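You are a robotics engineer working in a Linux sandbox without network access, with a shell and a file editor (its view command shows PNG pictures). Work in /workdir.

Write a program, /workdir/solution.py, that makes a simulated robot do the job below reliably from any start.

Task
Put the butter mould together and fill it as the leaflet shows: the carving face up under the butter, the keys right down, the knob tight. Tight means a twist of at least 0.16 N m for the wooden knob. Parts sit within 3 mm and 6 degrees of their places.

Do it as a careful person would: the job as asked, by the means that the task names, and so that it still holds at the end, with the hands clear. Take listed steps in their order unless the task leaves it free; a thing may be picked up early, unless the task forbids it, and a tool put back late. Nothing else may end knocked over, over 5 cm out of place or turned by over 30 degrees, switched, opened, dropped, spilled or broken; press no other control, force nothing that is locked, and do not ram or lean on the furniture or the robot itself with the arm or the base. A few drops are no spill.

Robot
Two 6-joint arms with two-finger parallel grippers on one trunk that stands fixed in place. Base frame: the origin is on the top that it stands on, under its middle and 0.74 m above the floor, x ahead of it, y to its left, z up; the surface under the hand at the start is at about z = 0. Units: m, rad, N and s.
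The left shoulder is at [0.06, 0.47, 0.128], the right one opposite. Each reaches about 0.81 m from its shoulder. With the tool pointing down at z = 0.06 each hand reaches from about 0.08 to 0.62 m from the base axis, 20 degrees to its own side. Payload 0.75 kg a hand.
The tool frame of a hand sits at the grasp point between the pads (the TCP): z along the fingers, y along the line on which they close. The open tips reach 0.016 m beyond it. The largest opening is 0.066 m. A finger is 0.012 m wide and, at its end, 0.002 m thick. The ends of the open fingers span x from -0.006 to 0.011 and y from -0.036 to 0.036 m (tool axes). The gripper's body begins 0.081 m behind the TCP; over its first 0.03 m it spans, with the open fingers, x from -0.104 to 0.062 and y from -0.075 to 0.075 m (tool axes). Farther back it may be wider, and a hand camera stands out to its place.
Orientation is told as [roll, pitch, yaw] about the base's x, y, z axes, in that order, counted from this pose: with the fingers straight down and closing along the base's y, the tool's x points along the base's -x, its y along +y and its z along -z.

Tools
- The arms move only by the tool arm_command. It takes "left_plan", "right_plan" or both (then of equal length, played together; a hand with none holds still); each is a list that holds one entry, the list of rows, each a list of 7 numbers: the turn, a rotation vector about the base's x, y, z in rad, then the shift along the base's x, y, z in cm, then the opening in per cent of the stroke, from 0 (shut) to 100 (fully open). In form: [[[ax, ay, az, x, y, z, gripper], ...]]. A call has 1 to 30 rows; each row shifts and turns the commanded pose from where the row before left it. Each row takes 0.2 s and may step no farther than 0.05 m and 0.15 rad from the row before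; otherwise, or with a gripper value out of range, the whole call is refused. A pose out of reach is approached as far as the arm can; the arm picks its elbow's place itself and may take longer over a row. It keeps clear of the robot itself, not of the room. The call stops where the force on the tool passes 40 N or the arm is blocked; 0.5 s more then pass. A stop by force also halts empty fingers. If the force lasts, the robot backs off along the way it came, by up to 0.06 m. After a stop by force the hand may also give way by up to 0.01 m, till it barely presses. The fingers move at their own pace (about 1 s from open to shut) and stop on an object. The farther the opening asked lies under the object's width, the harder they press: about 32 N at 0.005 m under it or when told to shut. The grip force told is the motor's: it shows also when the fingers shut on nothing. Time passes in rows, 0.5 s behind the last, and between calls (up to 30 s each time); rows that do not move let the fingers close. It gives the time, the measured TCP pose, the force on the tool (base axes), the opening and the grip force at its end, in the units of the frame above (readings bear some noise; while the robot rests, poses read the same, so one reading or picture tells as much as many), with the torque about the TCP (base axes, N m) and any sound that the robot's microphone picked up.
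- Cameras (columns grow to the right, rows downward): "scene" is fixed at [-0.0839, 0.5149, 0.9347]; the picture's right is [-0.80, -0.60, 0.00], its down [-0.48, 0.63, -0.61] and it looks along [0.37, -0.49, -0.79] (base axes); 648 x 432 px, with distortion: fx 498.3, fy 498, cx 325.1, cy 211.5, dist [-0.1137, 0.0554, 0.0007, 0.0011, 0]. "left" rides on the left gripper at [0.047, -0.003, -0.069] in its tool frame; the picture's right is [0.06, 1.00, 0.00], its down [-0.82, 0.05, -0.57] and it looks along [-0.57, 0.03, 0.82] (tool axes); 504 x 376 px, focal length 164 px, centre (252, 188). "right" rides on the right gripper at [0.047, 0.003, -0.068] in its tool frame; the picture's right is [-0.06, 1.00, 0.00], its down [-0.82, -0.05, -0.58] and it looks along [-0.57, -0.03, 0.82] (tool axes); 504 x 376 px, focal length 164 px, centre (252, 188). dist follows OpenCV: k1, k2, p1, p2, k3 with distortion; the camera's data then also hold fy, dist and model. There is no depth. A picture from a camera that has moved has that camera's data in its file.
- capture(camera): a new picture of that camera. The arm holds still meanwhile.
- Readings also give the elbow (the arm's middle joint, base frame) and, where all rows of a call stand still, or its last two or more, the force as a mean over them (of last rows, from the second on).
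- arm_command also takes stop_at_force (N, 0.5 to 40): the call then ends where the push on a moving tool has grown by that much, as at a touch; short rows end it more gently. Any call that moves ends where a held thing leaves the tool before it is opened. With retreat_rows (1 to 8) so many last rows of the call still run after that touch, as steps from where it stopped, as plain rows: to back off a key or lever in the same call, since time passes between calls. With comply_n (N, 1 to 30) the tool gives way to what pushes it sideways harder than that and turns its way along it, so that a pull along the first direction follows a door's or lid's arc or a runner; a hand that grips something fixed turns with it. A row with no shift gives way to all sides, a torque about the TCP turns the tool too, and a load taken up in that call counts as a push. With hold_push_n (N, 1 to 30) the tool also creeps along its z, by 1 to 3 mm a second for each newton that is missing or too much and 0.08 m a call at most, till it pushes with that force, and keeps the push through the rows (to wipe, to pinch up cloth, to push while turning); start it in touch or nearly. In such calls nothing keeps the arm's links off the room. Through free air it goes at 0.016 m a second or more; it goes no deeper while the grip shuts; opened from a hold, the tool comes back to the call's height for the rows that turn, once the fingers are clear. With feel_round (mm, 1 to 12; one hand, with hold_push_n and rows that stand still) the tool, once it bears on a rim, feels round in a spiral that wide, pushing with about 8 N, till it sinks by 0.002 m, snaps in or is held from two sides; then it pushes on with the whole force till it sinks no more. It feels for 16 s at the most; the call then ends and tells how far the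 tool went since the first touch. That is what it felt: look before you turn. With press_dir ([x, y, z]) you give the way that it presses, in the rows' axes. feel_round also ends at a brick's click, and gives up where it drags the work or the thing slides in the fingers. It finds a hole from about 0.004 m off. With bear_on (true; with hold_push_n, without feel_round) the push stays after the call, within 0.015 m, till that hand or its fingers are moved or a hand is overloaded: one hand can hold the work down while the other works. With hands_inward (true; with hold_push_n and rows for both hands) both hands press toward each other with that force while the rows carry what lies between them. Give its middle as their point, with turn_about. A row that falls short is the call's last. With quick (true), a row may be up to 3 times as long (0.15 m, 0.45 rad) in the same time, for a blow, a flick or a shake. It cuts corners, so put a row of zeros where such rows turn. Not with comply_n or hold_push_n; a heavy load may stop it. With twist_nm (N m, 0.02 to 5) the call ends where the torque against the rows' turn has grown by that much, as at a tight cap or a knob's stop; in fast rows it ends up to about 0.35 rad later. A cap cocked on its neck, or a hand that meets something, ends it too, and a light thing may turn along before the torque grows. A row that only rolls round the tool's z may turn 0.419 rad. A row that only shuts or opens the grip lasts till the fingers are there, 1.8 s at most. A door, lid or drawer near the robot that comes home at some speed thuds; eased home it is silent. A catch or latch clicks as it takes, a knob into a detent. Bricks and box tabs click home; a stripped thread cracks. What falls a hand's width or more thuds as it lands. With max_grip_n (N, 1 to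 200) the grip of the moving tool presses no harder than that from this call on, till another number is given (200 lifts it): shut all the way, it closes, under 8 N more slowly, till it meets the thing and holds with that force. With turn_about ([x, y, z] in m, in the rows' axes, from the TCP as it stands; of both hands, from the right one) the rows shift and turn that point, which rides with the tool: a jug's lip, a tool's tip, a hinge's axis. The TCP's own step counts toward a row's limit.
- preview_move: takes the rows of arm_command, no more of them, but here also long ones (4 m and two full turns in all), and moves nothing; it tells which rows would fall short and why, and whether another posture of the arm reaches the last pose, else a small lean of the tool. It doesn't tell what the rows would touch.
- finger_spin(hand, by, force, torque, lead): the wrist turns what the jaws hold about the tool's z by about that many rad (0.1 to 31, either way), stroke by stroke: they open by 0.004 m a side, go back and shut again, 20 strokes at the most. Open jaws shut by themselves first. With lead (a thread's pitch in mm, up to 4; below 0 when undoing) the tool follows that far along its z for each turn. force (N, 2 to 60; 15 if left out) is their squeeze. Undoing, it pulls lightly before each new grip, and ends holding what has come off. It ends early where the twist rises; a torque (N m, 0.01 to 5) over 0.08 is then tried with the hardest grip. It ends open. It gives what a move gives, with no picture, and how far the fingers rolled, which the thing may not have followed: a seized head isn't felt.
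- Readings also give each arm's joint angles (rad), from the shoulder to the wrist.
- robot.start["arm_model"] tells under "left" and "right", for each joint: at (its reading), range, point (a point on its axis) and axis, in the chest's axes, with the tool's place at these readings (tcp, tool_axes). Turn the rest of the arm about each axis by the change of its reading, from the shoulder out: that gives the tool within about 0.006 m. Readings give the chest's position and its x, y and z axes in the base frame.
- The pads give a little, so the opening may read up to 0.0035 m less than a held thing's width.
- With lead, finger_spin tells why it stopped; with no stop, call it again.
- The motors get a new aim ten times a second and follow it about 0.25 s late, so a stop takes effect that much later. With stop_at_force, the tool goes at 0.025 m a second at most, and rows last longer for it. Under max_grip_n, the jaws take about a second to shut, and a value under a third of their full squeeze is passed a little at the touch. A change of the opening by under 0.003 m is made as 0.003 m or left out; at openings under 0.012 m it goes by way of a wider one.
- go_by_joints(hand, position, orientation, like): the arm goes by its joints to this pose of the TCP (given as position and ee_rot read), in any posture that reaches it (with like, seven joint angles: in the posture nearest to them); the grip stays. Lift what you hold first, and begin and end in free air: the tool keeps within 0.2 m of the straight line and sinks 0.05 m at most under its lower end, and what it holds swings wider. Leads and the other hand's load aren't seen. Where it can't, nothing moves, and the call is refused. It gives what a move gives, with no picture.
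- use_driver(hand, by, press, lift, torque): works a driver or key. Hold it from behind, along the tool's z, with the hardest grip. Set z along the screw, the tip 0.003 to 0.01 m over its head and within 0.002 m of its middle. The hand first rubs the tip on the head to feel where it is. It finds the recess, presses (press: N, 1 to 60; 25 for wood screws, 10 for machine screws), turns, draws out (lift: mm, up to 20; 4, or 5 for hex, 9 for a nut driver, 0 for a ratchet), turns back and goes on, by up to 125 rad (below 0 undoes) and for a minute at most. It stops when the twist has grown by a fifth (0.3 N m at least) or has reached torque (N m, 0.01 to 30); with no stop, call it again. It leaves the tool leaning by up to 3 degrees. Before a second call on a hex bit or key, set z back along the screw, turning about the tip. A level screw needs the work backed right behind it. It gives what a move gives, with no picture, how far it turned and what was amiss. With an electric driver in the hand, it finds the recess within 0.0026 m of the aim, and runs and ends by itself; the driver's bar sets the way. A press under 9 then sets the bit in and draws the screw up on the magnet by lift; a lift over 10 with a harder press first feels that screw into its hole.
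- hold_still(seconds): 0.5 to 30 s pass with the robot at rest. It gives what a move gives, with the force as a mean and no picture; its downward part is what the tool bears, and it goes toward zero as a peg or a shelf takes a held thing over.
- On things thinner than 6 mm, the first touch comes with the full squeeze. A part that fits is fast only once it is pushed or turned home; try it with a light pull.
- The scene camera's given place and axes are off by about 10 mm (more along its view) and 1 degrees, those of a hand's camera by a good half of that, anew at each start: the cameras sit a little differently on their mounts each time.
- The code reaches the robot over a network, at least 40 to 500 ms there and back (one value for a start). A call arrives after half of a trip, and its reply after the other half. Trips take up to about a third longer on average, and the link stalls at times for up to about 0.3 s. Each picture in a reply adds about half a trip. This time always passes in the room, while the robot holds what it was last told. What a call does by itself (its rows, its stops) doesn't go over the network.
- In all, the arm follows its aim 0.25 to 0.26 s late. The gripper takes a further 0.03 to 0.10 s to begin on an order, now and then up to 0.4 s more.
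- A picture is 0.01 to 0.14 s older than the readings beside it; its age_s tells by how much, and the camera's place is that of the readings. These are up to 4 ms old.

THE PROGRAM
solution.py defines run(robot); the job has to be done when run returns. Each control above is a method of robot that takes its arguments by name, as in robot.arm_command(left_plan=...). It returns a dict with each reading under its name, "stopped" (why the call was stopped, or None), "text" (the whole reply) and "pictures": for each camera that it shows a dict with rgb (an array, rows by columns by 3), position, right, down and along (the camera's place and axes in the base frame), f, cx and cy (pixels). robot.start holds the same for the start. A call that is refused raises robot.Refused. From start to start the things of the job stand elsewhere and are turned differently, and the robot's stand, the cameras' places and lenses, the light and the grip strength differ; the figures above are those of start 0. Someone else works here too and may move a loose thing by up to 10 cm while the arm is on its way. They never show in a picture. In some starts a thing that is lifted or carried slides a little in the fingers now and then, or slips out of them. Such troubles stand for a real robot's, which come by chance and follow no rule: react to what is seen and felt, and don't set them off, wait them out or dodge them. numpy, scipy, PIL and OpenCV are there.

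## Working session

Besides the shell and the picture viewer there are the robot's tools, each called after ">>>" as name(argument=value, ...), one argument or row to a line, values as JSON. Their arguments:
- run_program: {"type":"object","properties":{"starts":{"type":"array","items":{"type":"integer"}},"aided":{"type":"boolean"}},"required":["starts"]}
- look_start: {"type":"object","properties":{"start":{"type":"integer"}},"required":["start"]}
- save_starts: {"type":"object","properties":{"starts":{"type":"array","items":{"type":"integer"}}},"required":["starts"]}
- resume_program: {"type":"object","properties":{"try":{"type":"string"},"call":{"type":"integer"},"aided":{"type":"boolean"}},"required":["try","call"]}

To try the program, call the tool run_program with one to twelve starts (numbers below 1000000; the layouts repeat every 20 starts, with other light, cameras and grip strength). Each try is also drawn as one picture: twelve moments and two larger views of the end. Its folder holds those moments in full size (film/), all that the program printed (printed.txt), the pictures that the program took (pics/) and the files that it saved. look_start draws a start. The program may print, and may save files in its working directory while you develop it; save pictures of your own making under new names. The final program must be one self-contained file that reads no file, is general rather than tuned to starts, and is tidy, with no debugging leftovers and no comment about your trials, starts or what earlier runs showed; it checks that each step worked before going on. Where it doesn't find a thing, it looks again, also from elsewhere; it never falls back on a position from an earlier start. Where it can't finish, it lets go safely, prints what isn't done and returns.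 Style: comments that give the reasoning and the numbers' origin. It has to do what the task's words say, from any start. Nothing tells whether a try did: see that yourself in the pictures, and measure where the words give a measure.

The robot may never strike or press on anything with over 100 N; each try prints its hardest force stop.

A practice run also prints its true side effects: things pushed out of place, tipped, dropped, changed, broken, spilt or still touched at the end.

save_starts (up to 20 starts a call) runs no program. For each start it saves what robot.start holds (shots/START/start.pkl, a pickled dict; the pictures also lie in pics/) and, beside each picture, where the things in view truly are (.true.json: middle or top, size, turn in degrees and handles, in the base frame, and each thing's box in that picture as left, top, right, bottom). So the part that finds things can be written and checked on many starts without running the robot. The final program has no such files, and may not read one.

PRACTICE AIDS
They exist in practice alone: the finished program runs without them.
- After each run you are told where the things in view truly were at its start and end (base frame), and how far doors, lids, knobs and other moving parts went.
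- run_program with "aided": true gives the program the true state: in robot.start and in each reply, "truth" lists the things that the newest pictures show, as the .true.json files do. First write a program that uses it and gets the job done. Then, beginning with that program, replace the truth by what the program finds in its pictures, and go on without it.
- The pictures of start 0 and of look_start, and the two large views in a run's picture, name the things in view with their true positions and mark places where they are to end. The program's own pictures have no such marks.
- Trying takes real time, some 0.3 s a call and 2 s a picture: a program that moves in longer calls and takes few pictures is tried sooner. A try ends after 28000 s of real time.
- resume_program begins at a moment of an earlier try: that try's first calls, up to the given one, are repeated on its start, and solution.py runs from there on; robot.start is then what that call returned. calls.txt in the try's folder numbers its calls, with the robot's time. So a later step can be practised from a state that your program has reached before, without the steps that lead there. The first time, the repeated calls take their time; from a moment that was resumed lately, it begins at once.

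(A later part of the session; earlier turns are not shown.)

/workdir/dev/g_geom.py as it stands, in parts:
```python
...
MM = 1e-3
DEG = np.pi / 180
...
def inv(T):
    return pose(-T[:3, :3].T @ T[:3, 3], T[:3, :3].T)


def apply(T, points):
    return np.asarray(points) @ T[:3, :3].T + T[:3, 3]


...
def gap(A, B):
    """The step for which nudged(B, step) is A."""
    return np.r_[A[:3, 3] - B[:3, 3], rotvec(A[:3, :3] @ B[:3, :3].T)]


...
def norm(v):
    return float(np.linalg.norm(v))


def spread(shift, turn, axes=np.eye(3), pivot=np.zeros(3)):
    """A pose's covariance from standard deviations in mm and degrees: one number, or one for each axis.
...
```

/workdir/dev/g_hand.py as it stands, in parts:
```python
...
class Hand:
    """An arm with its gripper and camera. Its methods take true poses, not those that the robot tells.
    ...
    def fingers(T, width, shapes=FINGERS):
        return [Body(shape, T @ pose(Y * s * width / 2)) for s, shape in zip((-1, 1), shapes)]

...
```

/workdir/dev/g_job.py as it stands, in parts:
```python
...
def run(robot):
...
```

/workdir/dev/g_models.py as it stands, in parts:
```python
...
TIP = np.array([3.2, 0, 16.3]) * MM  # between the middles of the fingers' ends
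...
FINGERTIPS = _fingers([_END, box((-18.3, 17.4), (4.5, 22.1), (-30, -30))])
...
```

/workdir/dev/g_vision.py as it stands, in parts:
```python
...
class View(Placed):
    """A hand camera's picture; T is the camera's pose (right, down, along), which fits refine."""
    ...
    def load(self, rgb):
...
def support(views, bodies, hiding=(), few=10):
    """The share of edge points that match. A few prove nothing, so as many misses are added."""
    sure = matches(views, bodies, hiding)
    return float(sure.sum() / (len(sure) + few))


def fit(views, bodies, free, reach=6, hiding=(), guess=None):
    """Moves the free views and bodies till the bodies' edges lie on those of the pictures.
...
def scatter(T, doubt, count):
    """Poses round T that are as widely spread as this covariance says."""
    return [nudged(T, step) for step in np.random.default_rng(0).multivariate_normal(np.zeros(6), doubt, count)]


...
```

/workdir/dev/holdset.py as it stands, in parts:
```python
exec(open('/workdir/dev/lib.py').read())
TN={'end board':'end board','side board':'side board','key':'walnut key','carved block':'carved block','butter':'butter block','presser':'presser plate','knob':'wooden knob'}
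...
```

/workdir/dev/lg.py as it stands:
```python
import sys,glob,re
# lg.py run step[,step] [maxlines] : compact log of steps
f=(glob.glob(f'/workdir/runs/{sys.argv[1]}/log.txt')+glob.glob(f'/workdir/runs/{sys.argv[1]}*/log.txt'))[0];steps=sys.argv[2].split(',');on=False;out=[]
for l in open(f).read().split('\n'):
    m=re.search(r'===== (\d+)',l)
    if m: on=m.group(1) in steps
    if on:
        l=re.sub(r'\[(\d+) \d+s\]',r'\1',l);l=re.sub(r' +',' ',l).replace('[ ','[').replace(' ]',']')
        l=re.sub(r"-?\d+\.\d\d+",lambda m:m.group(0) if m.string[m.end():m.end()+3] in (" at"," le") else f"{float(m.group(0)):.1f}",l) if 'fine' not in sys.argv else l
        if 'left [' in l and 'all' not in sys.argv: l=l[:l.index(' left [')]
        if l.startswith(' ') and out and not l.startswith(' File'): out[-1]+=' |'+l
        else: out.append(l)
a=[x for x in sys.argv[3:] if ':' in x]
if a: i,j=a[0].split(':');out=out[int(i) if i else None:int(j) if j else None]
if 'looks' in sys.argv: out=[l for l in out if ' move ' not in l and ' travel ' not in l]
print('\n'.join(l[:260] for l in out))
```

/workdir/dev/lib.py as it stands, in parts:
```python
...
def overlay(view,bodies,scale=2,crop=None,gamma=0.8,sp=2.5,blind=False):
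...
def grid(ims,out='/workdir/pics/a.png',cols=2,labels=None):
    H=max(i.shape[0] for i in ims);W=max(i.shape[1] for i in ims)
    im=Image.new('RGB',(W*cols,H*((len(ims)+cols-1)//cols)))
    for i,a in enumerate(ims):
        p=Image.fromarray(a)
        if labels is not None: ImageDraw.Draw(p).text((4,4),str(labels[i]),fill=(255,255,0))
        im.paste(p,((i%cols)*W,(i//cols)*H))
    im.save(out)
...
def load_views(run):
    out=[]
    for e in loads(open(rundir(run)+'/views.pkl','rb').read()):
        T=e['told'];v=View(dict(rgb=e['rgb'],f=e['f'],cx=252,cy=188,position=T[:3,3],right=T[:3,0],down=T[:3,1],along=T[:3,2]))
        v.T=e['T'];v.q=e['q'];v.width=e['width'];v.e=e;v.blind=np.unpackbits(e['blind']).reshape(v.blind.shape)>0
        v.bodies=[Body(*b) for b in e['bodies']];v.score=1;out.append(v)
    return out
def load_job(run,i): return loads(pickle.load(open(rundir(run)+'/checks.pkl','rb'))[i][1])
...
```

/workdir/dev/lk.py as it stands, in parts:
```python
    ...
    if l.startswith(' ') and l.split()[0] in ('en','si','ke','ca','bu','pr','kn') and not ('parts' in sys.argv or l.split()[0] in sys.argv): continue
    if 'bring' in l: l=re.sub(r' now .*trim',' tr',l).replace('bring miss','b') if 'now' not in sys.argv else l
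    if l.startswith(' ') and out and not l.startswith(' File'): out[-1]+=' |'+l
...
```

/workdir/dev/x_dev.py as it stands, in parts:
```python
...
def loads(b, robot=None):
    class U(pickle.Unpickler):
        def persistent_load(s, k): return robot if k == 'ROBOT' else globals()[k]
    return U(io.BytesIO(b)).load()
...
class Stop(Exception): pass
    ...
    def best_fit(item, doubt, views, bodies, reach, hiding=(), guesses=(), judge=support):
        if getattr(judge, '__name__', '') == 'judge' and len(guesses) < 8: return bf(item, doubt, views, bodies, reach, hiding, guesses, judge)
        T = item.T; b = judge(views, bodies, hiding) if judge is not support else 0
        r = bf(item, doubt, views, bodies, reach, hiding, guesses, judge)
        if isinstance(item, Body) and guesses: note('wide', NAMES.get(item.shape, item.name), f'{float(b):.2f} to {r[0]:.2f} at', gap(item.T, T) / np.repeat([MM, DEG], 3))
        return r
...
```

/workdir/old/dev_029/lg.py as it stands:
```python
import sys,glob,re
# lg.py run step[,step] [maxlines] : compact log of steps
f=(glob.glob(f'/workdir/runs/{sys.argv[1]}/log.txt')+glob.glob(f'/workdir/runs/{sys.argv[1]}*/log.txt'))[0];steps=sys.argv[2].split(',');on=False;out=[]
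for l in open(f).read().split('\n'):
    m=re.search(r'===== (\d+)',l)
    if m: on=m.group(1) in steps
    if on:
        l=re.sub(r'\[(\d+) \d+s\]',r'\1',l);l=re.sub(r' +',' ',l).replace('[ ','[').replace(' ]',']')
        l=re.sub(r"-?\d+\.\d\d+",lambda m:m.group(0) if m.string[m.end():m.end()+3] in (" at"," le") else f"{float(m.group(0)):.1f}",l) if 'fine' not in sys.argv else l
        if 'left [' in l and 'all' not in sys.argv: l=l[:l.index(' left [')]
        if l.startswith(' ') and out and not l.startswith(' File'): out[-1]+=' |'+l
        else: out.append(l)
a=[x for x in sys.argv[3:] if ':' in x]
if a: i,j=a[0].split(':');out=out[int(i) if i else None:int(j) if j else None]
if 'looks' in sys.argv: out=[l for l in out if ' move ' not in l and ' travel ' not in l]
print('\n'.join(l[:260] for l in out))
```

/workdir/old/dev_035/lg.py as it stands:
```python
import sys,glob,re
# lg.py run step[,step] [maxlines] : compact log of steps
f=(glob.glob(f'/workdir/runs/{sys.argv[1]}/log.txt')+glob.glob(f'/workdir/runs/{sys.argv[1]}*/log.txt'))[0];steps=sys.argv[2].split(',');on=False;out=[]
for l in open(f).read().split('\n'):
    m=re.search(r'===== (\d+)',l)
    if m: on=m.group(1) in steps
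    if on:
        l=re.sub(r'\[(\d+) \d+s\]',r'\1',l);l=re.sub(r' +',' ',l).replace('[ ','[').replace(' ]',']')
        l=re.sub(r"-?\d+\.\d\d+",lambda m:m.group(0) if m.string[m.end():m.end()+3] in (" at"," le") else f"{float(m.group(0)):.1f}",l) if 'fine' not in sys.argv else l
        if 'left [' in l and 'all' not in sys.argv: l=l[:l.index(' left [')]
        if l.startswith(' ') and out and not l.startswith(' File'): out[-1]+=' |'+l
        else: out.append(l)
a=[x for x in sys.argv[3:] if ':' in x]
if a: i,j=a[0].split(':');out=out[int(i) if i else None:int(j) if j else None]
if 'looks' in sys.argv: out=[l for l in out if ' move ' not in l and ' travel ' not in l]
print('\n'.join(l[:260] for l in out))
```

View /workdir/pics/a.png

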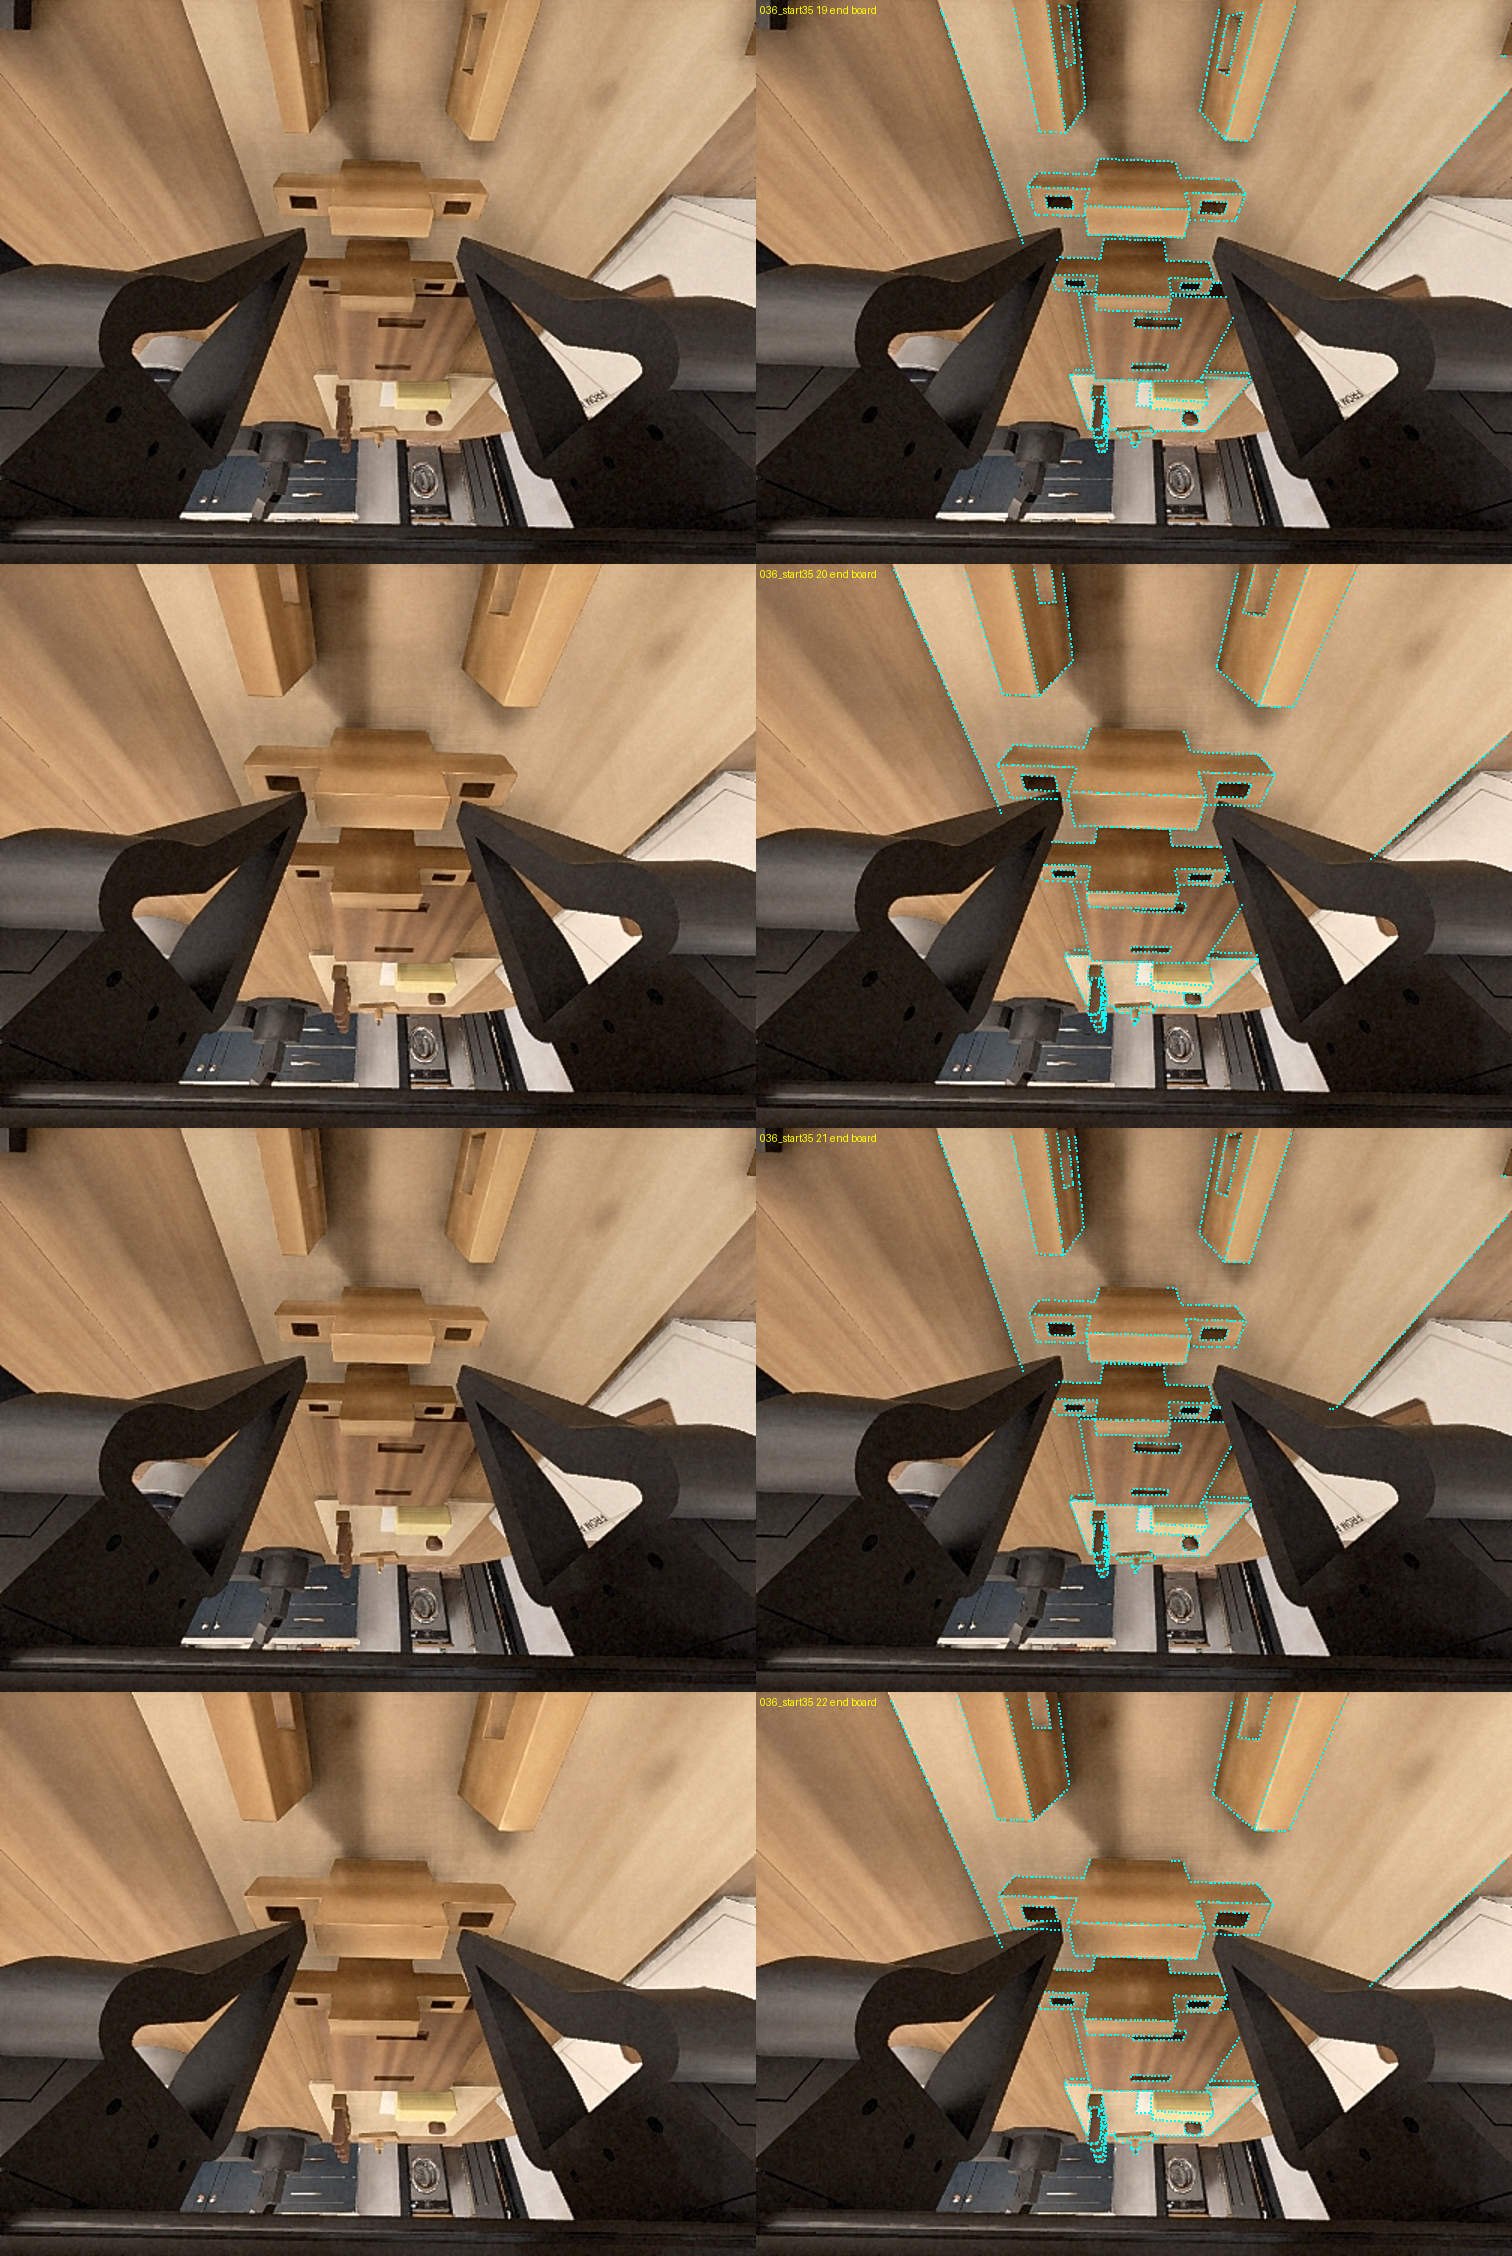

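```bash
cd /workdir && export OMP_NUM_THREADS=1 OPENBLAS_NUM_THREADS=1 && cat > dev/fm.py <<'EOF'
exec(open('/workdir/dev/lib.py').read())
# fm.py run... : finger overlay on the mount picture of each hand
ims=[];lab=[]
for r in sys.argv[1:]:
    V=load_views(r)
    for side in ('left','right'):
        W=[v for v in V if v.e['side']==side and 'glance' in v.e['label']][-9:]
        job=load_job(r,1);h=getattr(job,side)
        grey=np.sort([v.rgb.mean(2) for v in W],axis=0)[-2].clip(0,110)
        v=copy.copy(W[0]);v.load(np.dstack([grey]*3));v.T=h.mount
        tips=Hand.fingers(np.eye(4),0.066,FINGERTIPS)
        print(r,side,h.errors[9:]/np.repeat([MM,DEG],3),f'{support([v],tips):.2f}')
        v.rgb=np.uint8(v.rgb*2.3);ims.append(overlay(v,tips,2,(60,120,444,330)));lab.append(r+side)
grid(ims,cols=2,labels=lab)
EOF
python3 dev/fm.py 036_start35 036_start24 036_start30
```

```text
036_start35 left [ 3.14 -0.4   0.82  0.25 -0.32  1.54] 0.15
036_start35 right [-0.3   3.77  3.63 -0.26  0.16  0.45] 0.45
036_start24 left [ 4.09 -4.71 -5.17 -0.46 -0.   -0.36] 0.28
036_start24 right [ 7.63 -1.11 -9.02 -0.27 -0.55 -0.11] 0.46
036_start30 left [ 3.13 -3.13 -2.63  0.1   0.02 -0.7 ] 0.28
036_start30 right [ 1.78  8.01 -9.89 -0.3   0.09  0.01] 0.34
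```

View /workdir/pics/a.png

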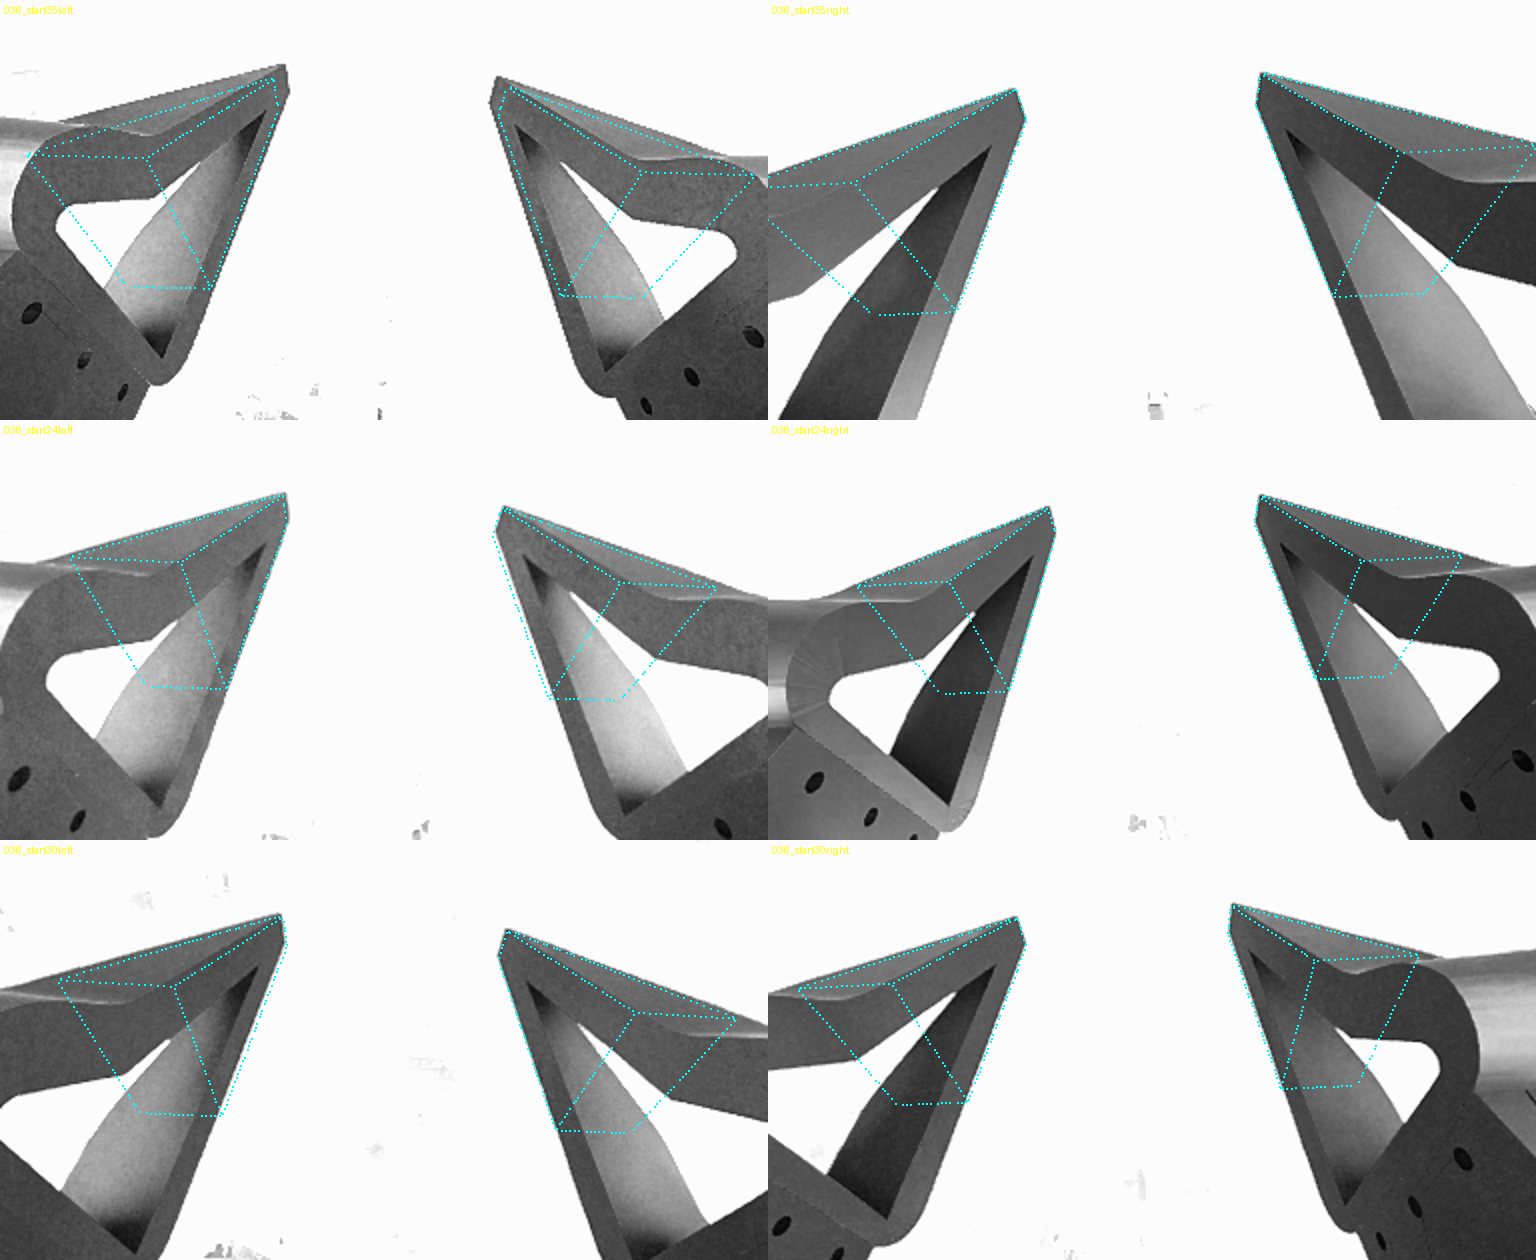

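```bash
cd /workdir && export OMP_NUM_THREADS=1 OPENBLAS_NUM_THREADS=1 && cat > dev/fm2.py <<'EOF'
exec(open('/workdir/dev/lib.py').read())
if not os.path.exists('/workdir/dev/mounts.pkl') or 'new' in sys.argv:
    D=[]
    for r in sorted(glob.glob('/workdir/runs/0[2-9]*/views.pkl')):
        try: E=loads(open(r,'rb').read())
        except Exception as e: continue
        for side in ('left','right'):
            W=[e for e in E if e['side']==side and 'survey glance' in e['label']][-9:]
            if len(W)==9 and 'lens' in W[0]: D.append((r.split('/')[-2]+side,np.sort([e['rgb'].mean(2) for e in W],axis=0)[-2].astype(np.float32),W[-1]['lens'],W[0]['f']))
    pickle.dump(D,open('/workdir/dev/mounts.pkl','wb'))
D=pickle.load(open('/workdir/dev/mounts.pkl','rb'));print(len(D))
tips=Hand.fingers(np.eye(4),0.066,FINGERTIPS)
def mk(grey,f): return View(dict(rgb=np.dstack([grey]*3),f=f,cx=252,cy=188,position=[0,0,0],right=X,down=Y,along=Z))
def old(grey,lens,f):
    v=mk(grey.clip(0,110),f);v.T=lens;d=spread(7,.8);s=best_fit(v,d,[v],tips,24,guesses=scatter(lens,d,7))[0];return v.T,s
def new(grey,lens,f,start=None):
    _, parts = cv2.connectedComponents((grey > 100).astype(np.uint8))
    room = parts == np.bincount(parts[:100].ravel())[1:].argmax() + 1
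    v=mk(110.*room,f);v.T=lens;d=spread(8,.8)
    s0=best_fit(v,d,[v],tips,24,guesses=scatter(lens,d,7))[0];T=v.T
    singles=[]
    for G in scatter(lens,d*1.5,12):
        v.T=lens;fit([v],tips,{v:d},24,guess={v:G});singles.append(norm(gap(v.T,T)[:3])<1.5*MM)
    v=mk(grey.clip(0,110),f);v.T=lens;fit([v],tips,{v:d},3,guess={v:T})
    return v.T,support([v],tips),s0,np.mean(singles),T,room
ims=[];lab=[]
for name,grey,lens,f in D:
    A,s=old(grey,lens,f);B,t,s0,sh,T,room=new(grey,lens,f)
    d=lambda A,B:norm(apply(inv(A),TIP)-apply(inv(B),TIP))/MM
    if d(A,B)>0.4 or sh<0.8 or t<0.4: print(name,f'old {s:.2f} new {t:.2f} sil {s0:.2f} basin {sh:.2f} diff {d(A,B):.1f} refine {d(B,T):.1f}',gap(B,lens)/np.repeat([MM,DEG],3));ims.append(np.uint8(np.dstack([grey,grey,room*255])));lab.append(name)
if ims: grid(ims[:12],cols=4,labels=lab)
EOF
time python3 dev/fm2.py
```

```text
5Traceback (most recent call last):
  File "/workdir/dev/fm2.py", line 27, in <module>
    for name,grey,lens,f in D:
        ^^^^^^^^^^^^^^^^
ValueError: not enough values to unpack (expected 4, got 2)

real	0m0.521s
user	0m0.477s
sys	0m0.039s
```

```bash
cd /workdir && export OMP_NUM_THREADS=1 OPENBLAS_NUM_THREADS=1 && sed -i 's/mounts.pkl/mounts2.pkl/g' dev/fm2.py && time python3 dev/fm2.py
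```

```text
88
021_start1left old 0.51 new 0.51 sil 0.40 basin 0.75 diff 0.1 refine 0.5 [ 1.33 -3.81  8.06 -0.14  0.71 -0.1 ]
021_start1right old 0.49 new 0.49 sil 0.40 basin 0.75 diff 0.0 refine 0.5 [1.97 0.9  7.35 0.13 0.26 0.1 ]
021_start15left old 0.52 new 0.52 sil 0.39 basin 0.08 diff 0.0 refine 0.2 [-4.4   2.66 10.49 -1.09 -0.2   0.29]
021_start15right old 0.49 new 0.49 sil 0.40 basin 0.67 diff 0.2 refine 1.2 [ 5.7   2.82 -8.68 -0.39 -0.2   0.24]
022_start1left old 0.51 new 0.51 sil 0.40 basin 0.75 diff 0.1 refine 0.5 [ 1.21 -3.86  8.06 -0.21  0.69 -0.14]
022_start1right old 0.49 new 0.49 sil 0.40 basin 0.75 diff 0.0 refine 0.5 [1.97 0.91 7.26 0.19 0.25 0.14]
022_start15left old 0.52 new 0.51 sil 0.39 basin 0.08 diff 0.1 refine 0.3 [-4.14  2.56 10.5  -1.12 -0.19  0.32]
022_start15right old 0.49 new 0.49 sil 0.41 basin 0.67 diff 0.2 refine 1.3 [ 5.67  2.81 -8.68 -0.43 -0.16  0.22]
029_start0left old 0.50 new 0.50 sil 0.40 basin 0.50 diff 0.1 refine 0.9 [ 3.9   5.21  1.21  0.61  0.23 -0.67]
029_start0right old 0.51 new 0.50 sil 0.40 basin 0.50 diff 0.1 refine 0.3 [ 6.61  5.65 -5.19 -0.33  0.45 -0.13]
029_start10right old 0.50 new 0.50 sil 0.40 basin 0.75 diff 0.0 refine 0.6 [-0.42 -1.91 -2.55 -0.05  0.39 -0.36]
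029_start11right old 0.54 new 0.54 sil 0.42 basin 0.50 diff 0.0 refine 0.8 [-12.44  -1.    13.58  -0.18  -0.17   0.76]
029_start15left old 0.52 new 0.52 sil 0.39 basin 0.33 diff 0.1 refine 0.1 [-4.23  2.72 10.59 -1.02 -0.23  0.35]
029_start15right old 0.49 new 0.49 sil 0.40 basin 0.67 diff 0.4 refine 1.0 [ 5.57  2.92 -8.71 -0.35 -0.15  0.26]
029_start2left old 0.48 new 0.48 sil 0.40 basin 0.58 diff 0.0 refine 0.7 [ 6.03  3.04  5.75  0.29  0.25 -0.41]
029_start2right old 0.51 new 0.51 sil 0.40 basin 0.50 diff 0.0 refine 0.0 [ 1.07  5.87 -1.79 -0.72  0.18 -0.08]
029_start3left old 0.51 new 0.51 sil 0.39 basin 0.67 diff 0.0 refine 0.3 [-7.05 -7.44  8.44  0.29  0.59  0.27]
029_start3right old 0.52 new 0.51 sil 0.40 basin 0.75 diff 0.5 refine 1.2 [ 4.77  3.04 -9.6   0.3   0.3   0.16]
029_start4left old 0.50 new 0.50 sil 0.40 basin 0.67 diff 0.0 refine 0.8 [-2.79 -7.41  7.77  0.49 -0.11  0.31]
029_start4right old 0.50 new 0.50 sil 0.39 basin 0.75 diff 0.0 refine 0.1 [-0.84 -5.46  1.61 -0.26 -0.03  0.2 ]
029_start5left old 0.52 new 0.52 sil 0.39 basin 0.75 diff 0.1 refine 0.2 [-0.87  6.35  6.26 -0.03 -0.43 -0.16]
029_start6left old 0.49 new 0.49 sil 0.39 basin 0.67 diff 0.0 refine 1.0 [ 5.1  -1.05  6.77  0.09  0.45 -0.19]
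029_start7left old 0.51 new 0.51 sil 0.40 basin 0.58 diff 0.0 refine 0.5 [-12.65   6.39   1.88   0.13   0.28  -0.48]
029_start8right old 0.52 new 0.52 sil 0.40 basin 0.58 diff 0.0 refine 0.8 [-8.73  0.84 12.22  0.22  0.5   0.06]
029_start9left old 0.52 new 0.52 sil 0.40 basin 0.50 diff 0.0 refine 0.8 [-10.72   5.04   2.01  -0.09  -0.03   0.4 ]
029_start9right old 0.50 new 0.50 sil 0.40 basin 0.75 diff 0.0 refine 0.8 [-9.35  5.9   4.42 -0.2   0.37  0.54]
030_start4left old 0.51 new 0.51 sil 0.40 basin 0.75 diff 0.0 refine 0.7 [-2.74 -7.32  7.6   0.49 -0.13  0.32]
030_start4right old 0.50 new 0.50 sil 0.39 basin 0.75 diff 0.0 refine 0.1 [-0.82 -5.54  1.49 -0.26 -0.05  0.2 ]
030_start7left old 0.51 new 0.51 sil 0.40 basin 0.58 diff 0.1 refine 0.6 [-12.62   6.38   2.08   0.1    0.26  -0.5 ]
032_start0left old 0.50 new 0.49 sil 0.40 basin 0.58 diff 0.5 refine 0.9 [ 3.85  5.12  1.19  0.58  0.25 -0.72]
032_start0right old 0.50 new 0.50 sil 0.40 basin 0.50 diff 0.0 refine 0.1 [ 6.59  5.48 -5.25 -0.33  0.48 -0.17]
032_start12right old 0.51 new 0.51 sil 0.40 basin 0.75 diff 0.0 refine 1.1 [-3.97  4.05  0.   -0.64  0.09  0.04]
032_start13right old 0.47 new 0.47 sil 0.40 basin 0.75 diff 0.0 refine 1.0 [ 4.63  0.82  5.48 -0.28  0.08 -0.28]
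032_start14left old 0.54 new 0.54 sil 0.40 basin 0.58 diff 0.0 refine 0.5 [-10.08  -6.26   9.39  -0.32  -0.56  -0.  ]
032_start14right old 0.48 new 0.48 sil 0.40 basin 0.58 diff 0.2 refine 1.4 [ 6.8   1.69 -4.51  0.25  0.02 -0.05]
032_start16left old 0.48 new 0.48 sil 0.40 basin 0.75 diff 0.0 refine 1.2 [-2.99 -1.74  2.47 -0.    0.08  0.29]
032_start16right old 0.48 new 0.48 sil 0.36 basin 0.58 diff 0.1 refine 1.9 [-6.71  1.36  3.75  0.16  0.12  0.35]
032_start17right old 0.52 new 0.52 sil 0.40 basin 0.58 diff 0.1 refine 0.2 [-9.   -1.25  2.19  0.3  -0.28 -0.11]
032_start18left old 0.49 new 0.49 sil 0.40 basin 0.75 diff 0.1 refine 1.6 [-3.54 -2.68 -0.84 -0.44  0.5  -0.36]
032_start18right old 0.51 new 0.50 sil 0.40 basin 0.58 diff 0.0 refine 0.3 [-9.85 -3.77  1.34 -0.27 -0.35  0.42]
032_start19left old 0.49 new 0.49 sil 0.40 basin 0.67 diff 0.3 refine 1.3 [ 7.78  0.78 -5.4  -1.04 -0.4   0.37]
032_start19right old 0.50 new 0.50 sil 0.40 basin 0.50 diff 0.1 refine 1.1 [-0.4   8.01 -1.61  0.07  0.27  0.08]
032_start2left old 0.48 new 0.48 sil 0.40 basin 0.58 diff 0.0 refine 0.8 [ 6.02  2.98  5.71  0.21  0.25 -0.48]
032_start2right old 0.51 new 0.51 sil 0.40 basin 0.50 diff 0.0 refine 0.1 [ 0.97  5.86 -1.72 -0.72  0.19 -0.04]
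032_start3left old 0.51 new 0.51 sil 0.39 basin 0.58 diff 0.0 refine 0.4 [-7.12 -7.32  8.49  0.26  0.63  0.28]
032_start3right old 0.52 new 0.51 sil 0.40 basin 0.67 diff 0.5 refine 1.2 [ 4.77  3.18 -9.68  0.29  0.3   0.15]
032_start5left old 0.51 new 0.52 sil 0.39 basin 0.67 diff 0.1 refine 0.2 [-0.94  6.42  6.31 -0.03 -0.44 -0.16]
032_start9left old 0.52 new 0.52 sil 0.40 basin 0.50 diff 0.0 refine 0.8 [-10.72   5.07   2.11  -0.1   -0.02   0.41]
032_start9right old 0.51 new 0.50 sil 0.40 basin 0.75 diff 0.1 refine 0.9 [-9.29  5.89  4.43 -0.13  0.38  0.58]
033_start21left old 0.49 new 0.49 sil 0.40 basin 0.75 diff 0.0 refine 0.7 [ 1.49  0.55  5.67  0.12  0.15 -0.55]
033_start21right old 0.50 new 0.50 sil 0.40 basin 0.92 diff 0.5 refine 0.9 [ 1.95 -0.27 -6.61  0.57  0.15  0.53]
033_start36left old 0.50 new 0.50 sil 0.40 basin 0.75 diff 0.0 refine 0.3 [-2.33 -3.01  9.57  0.07 -0.01 -0.52]
036_start22left old 0.52 new 0.52 sil 0.41 basin 0.67 diff 0.1 refine 0.9 [-7.41 -2.45  1.07  0.34 -0.64  0.07]
036_start22right old 0.49 new 0.49 sil 0.40 basin 0.75 diff 0.0 refine 1.2 [-2.53  0.3   0.18  0.34  0.38 -0.16]
036_start24right old 0.49 new 0.49 sil 0.40 basin 0.75 diff 0.2 refine 1.1 [ 7.19 -1.13 -9.51 -0.16 -0.47 -0.07]
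036_start26left old 0.52 new 0.52 sil 0.40 basin 0.75 diff 0.4 refine 0.0 [ 2.33  4.54 -4.47 -0.25  0.01 -0.37]
036_start27left old 0.50 new 0.50 sil 0.39 basin 0.67 diff 0.0 refine 0.6 [-3.65  1.46  3.95  0.49  0.19  0.58]
036_start28left old 0.52 new 0.52 sil 0.39 basin 0.58 diff 0.1 refine 0.5 [-0.21  8.13  5.04  0.01  0.45  0.02]
036_start28right old 0.50 new 0.50 sil 0.39 basin 0.75 diff 0.0 refine 1.0 [-4.23 -0.98 -1.3  -0.24  0.29  0.12]
036_start29right old 0.52 new 0.52 sil 0.40 basin 0.75 diff 0.0 refine 0.1 [-6.24  4.32  3.2   0.14 -0.03 -0.1 ]
036_start30right old 0.49 new 0.49 sil 0.40 basin 0.67 diff 0.1 refine 1.1 [ 0.76  7.75 -9.61 -0.35  0.18 -0.06]
036_start31left old 0.50 new 0.50 sil 0.41 basin 0.67 diff 0.0 refine 1.5 [ 9.74 -4.8  -7.82 -0.58  0.58 -0.41]
036_start34left old 0.49 new 0.49 sil 0.40 basin 0.58 diff 0.0 refine 1.3 [ 1.07 -1.55  7.09 -0.72 -0.48 -0.08]
036_start34right old 0.51 new 0.51 sil 0.40 basin 0.67 diff 0.0 refine 0.5 [-8.88  1.35  2.56  0.14 -0.48  0.14]
036_start35left old 0.45 new 0.52 sil 0.40 basin 0.75 diff 13.7 refine 0.3 [  4.13  -1.98 -10.87   0.36  -0.31   0.12]
036_start35right old 0.49 new 0.49 sil 0.40 basin 0.67 diff 0.0 refine 0.7 [-0.7   3.93  3.44 -0.23  0.24  0.44]
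036_start38left old 0.51 new 0.51 sil 0.40 basin 0.75 diff 0.0 refine 0.1 [-4.44  3.63  0.2  -0.18 -0.24 -0.  ]
036_start56left old 0.51 new 0.50 sil 0.40 basin 0.75 diff 0.1 refine 0.6 [-1.69  2.5  -0.61 -0.14 -0.13 -0.49]
036_start56right old 0.50 new 0.49 sil 0.39 basin 0.58 diff 0.0 refine 0.8 [-3.41  0.76 11.41  0.13  0.15 -0.32]
real	1m8.382s
user	1m3.409s
sys	0m3.758s
```

```bash
cd /workdir && export OMP_NUM_THREADS=1 OPENBLAS_NUM_THREADS=1 && python3 - <<'EOF'
s=open('/workdir/dev/fm2.py').read()
s=s.replace("best_fit(v,d,[v],tips,24,guesses=scatter(lens,d,7))[0];T=v.T","best_fit(v,d,[v],tips,48,guesses=scatter(lens,d,15))[0];T=v.T").replace("{v:d},24,guess={v:G}","{v:d},48,guess={v:G}").replace("d(A,B)>0.4 or sh<0.8","d(A,B)>0.6 or sh<0.6")
open('/workdir/dev/fm2.py','w').write(s)
EOF
time python3 dev/fm2.py
```

```text
88
021_start15left old 0.52 new 0.35 sil 0.34 basin 0.50 diff 4.8 refine 0.3 [-6.53 -2.51  5.3  -1.52  1.26 -3.34]
022_start15left old 0.52 new 0.35 sil 0.33 basin 0.83 diff 4.8 refine 0.3 [-6.41 -3.01  5.28 -1.72  1.31 -3.52]
029_start3right old 0.52 new 0.51 sil 0.40 basin 1.00 diff 0.6 refine 1.0 [ 4.77  2.97 -9.69  0.27  0.32  0.14]
032_start16right old 0.48 new 0.48 sil 0.36 basin 0.33 diff 0.1 refine 1.9 [-6.71  1.38  3.72  0.18  0.13  0.36]
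036_start35left old 0.45 new 0.52 sil 0.40 basin 1.00 diff 13.7 refine 0.3 [  4.12  -2.01 -10.87   0.34  -0.29   0.12]
real	1m26.229s
user	1m25.270s
sys	0m0.811s
```

```bash
cd /workdir && export OMP_NUM_THREADS=1 OPENBLAS_NUM_THREADS=1 && python3 dev/lk.py 036_start27 10,11,12,13 now | sed -e 's/bring miss/b/' -e 's/ q2.*tw/ tw/' | cut -c1-230 | head -90
```

```text
444 ===== 10 butter
444 plan right butter 1.5 0 z [0 0.2 -1] x [0 -1 -0.2]
447 travel r off [-0.2 1.5 -0.6] [0.2 -0.3 0] tw 0 w 65.9
448 look#123 0.76 | butter 0.82 at [10.6 -161.1 -9.1] [1.4 -2.2 71.8]
449 move r off [-0.1 0.6 0] [0.1 -0.1 0] tw 0 w 65.9
450 look#124 0.73 | butter 0.78 at [10.5 -161.2 -8.7] [1.3 -2.3 71.8]
451 move r off [-0.2 0.6 0.2] [0.1 0 0] tw 0 w 65.9
452 grip 0 -> 50.8 3
453 move r off [-0.1 -0.5 -2.8] [-0.5 0.2 -0.4] tw 0 w 50.8
454 true butter [344 -247 61] -19 0;
454 look#125 0.72 | 0.76 tips [0.3 0.9 26.7] [9.8 -0.7 -0.3]
455 travel r off [-1.2 0.5 13.8] [1.3 -0.9 -0.2] tw 0 w 50.8
456 true butter [332 -84 150] -90 9;
456 look#126 0.79 | 0.68 tips [0.3 0.9 26.7] [9.8 -0.7 -0.3] | mould 0.79 at [-0.3 -0.6 -0.1] | now [-2 4 111.6] [9.3 -0.7 -0.2]
457 b [0.8 0.1 1.5] now [-0.8 3.4 76.2] [7.8 0 -0.1] trim [0 0 0]
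458 true butter [334 -83 115] -90 8;
458 look#127 0.73 | 0.65 tips [0.3 0.9 26.7] [9.8 -0.7 -0.3] | mould 0.76 at [-0.1 -0.8 -0.1] | now [-0.6 3.4 76.3] [7.8 0 -0.1]
459 b [-0.4 -0.5 -0.5] now [0.4 4 76.2] [8 -0.2 -0.1] trim [0 0 0]
460 b [-0.1 -0.2 -0.5] now [0.2 3.7 73.7] [8 -0.2 -0.1] trim [0 0 0]
461 b [0.1 0.5 -0.3] now [0 3.1 70.9] [7.9 -0.2 -0.1] trim [-0.1 -0.1 0]
462 b [0.7 -0.7 1.7] now [-0.6 4.3 66.5] [7.9 0.1 -0.1] trim [0 0.2 0]
463 b [0.4 -0.7 0.3] now [-0.4 4.3 66.1] [7.9 0.1 0] trim [0 0.2 0]
464 b [0.8 -0.2 0.9] now [-0.8 3.8 63.7] [7.9 0.1 0] trim [0 0.2 0]
465 b [-0.2 -1.1 -0.6] now [0.1 4.7 63.7] [8.2 -0.3 0.2] trim [0 0.2 0]
466 true butter [335 -82 102] -90 8;
466 look#128 0.73 | 0.71 tips [0.3 0.8 26.8] [10.3 -0.7 -0.2] | mould 0.78 at [-0.1 -1 -0.1] | now [0.2 4.6 63.3] [7.7 -0.2 0.1]
466 entered [0 0.2 0]
467 b [1 -0.1 1.5] now [-1 -2.4 52.5] [-0.1 0.2 0.1] trim [0 0.2 0]
468 true butter [333 -87 92] -90 2;
468 look#129 0.73 | 0.71 tips [0.2 0.8 26.7] [9.3 -0.7 -0.2] | mould 0.78 at [0.1 -1 -0.4] | now [-1.3 -1.3 52.9] [0.9 0.2 0.3]
469 b [1.1 -0.2 1.9] now [-1.1 0.2 47] [-0.3 0 0.2] trim [0 0.2 0]
470 b [0.7 -1.5 -2.3] now [-0.7 1.5 47.3] [0.1 0.1 0.1] trim [0 0.2 0]
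471 b [1.2 -0.5 1.6] now [-1.2 0.5 39.4] [-0.1 0.2 0.2] trim [0 0.2 0]
472 true butter [333 -84 78] -90 2;
472 look#130 0.76 | 0.66 tips [0.3 1.1 26.8] [9.1 -0.7 -0.2] | mould 0.81 at [0.2 -1 -0.4] | now [-1.6 0.3 39.4] [0.1 0.1 0.2]
473 STOPPED arm_command stopped in row 5 (right hand): the held thing left the tool; the commanded pose is now the measured one
473 TROUBLE the right arm was stopped in row 5 (right hand): the held thing left the tool; the commanded pose is now the measured one
475 grip 24 -> 24.5 0
476 move r off [1 2.6 9.1] [0.9 -0.8 -0.1] tw 0 w 24.5
477 ===== 11 search
478 travel r off [-0.6 0.9 -1.1] [0 0.1 0.2] tw 0.1 w 65.9
479 true butter [334 -84 53] -91 0;
479 look#131 0.70
480 travel r off [0.5 0.6 1.3] [0.1 -0.3 -0.1] tw 0 w 65.9
481 look#132 0.69
483 travel r off [-1.7 0.6 -1.2] [0 0.1 -0.1] tw 0 w 65.9
484 look#133 0.66
484 locate butter False 0.00 at [-1.6 0.5 39] [0 -0.1 0.2] 3
485 travel r off [-1 1.7 -1] [0.1 0 0.1] tw 0.1 w 65.9
487 travel r off [-0.8 1.5 -1.2] [0.1 -0.1 -0.1] tw -0.1 w 65.9
489 travel r off [-0.4 2.3 -0.6] [0 0.1 0.1] tw 0 w 65.9
491 travel r off [-0.7 1.2 -1.4] [0.1 0.2 0.1] tw 0 w 65.9
493 travel r off [-0.9 2.3 -0.5] [0 0.1 -0.2] tw 0 w 65.9
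495 travel r off [-0.7 2 -0.8] [0.1 -0.1 -0.1] tw 0 w 65.9
497 travel r off [-0.8 1 -1.6] [-0.2 0.1 0] tw 0 w 65.9
499 travel r off [0 2.2 -1.8] [0.2 -0.3 -0.1] tw 0 w 65.9
501 travel r off [-1 0.5 -0.9] [-0.2 -0.1 0.1] tw 0 w 65.9
502 locate butter True 0.62 at [257.9 -92 -8.2] [0.4 4.3 0.8] 9
502 ===== 12 review
503 travel r off [-0.5 1.1 -1.7] [-0.1 -0.1 -0.1] tw 0 w 65.9
504 look#143 0.68 | mould 0.82 at [-0.2 -0.7 -0.2]
504 ===== 13 butter
504 plan right butter inf None None
504 plan left butter inf None None
504 plan left butter inf None None
504 plan right butter inf None None
504 TROUBLE there is no way to take the butter
505 grip 76 -> 65.9 0
```

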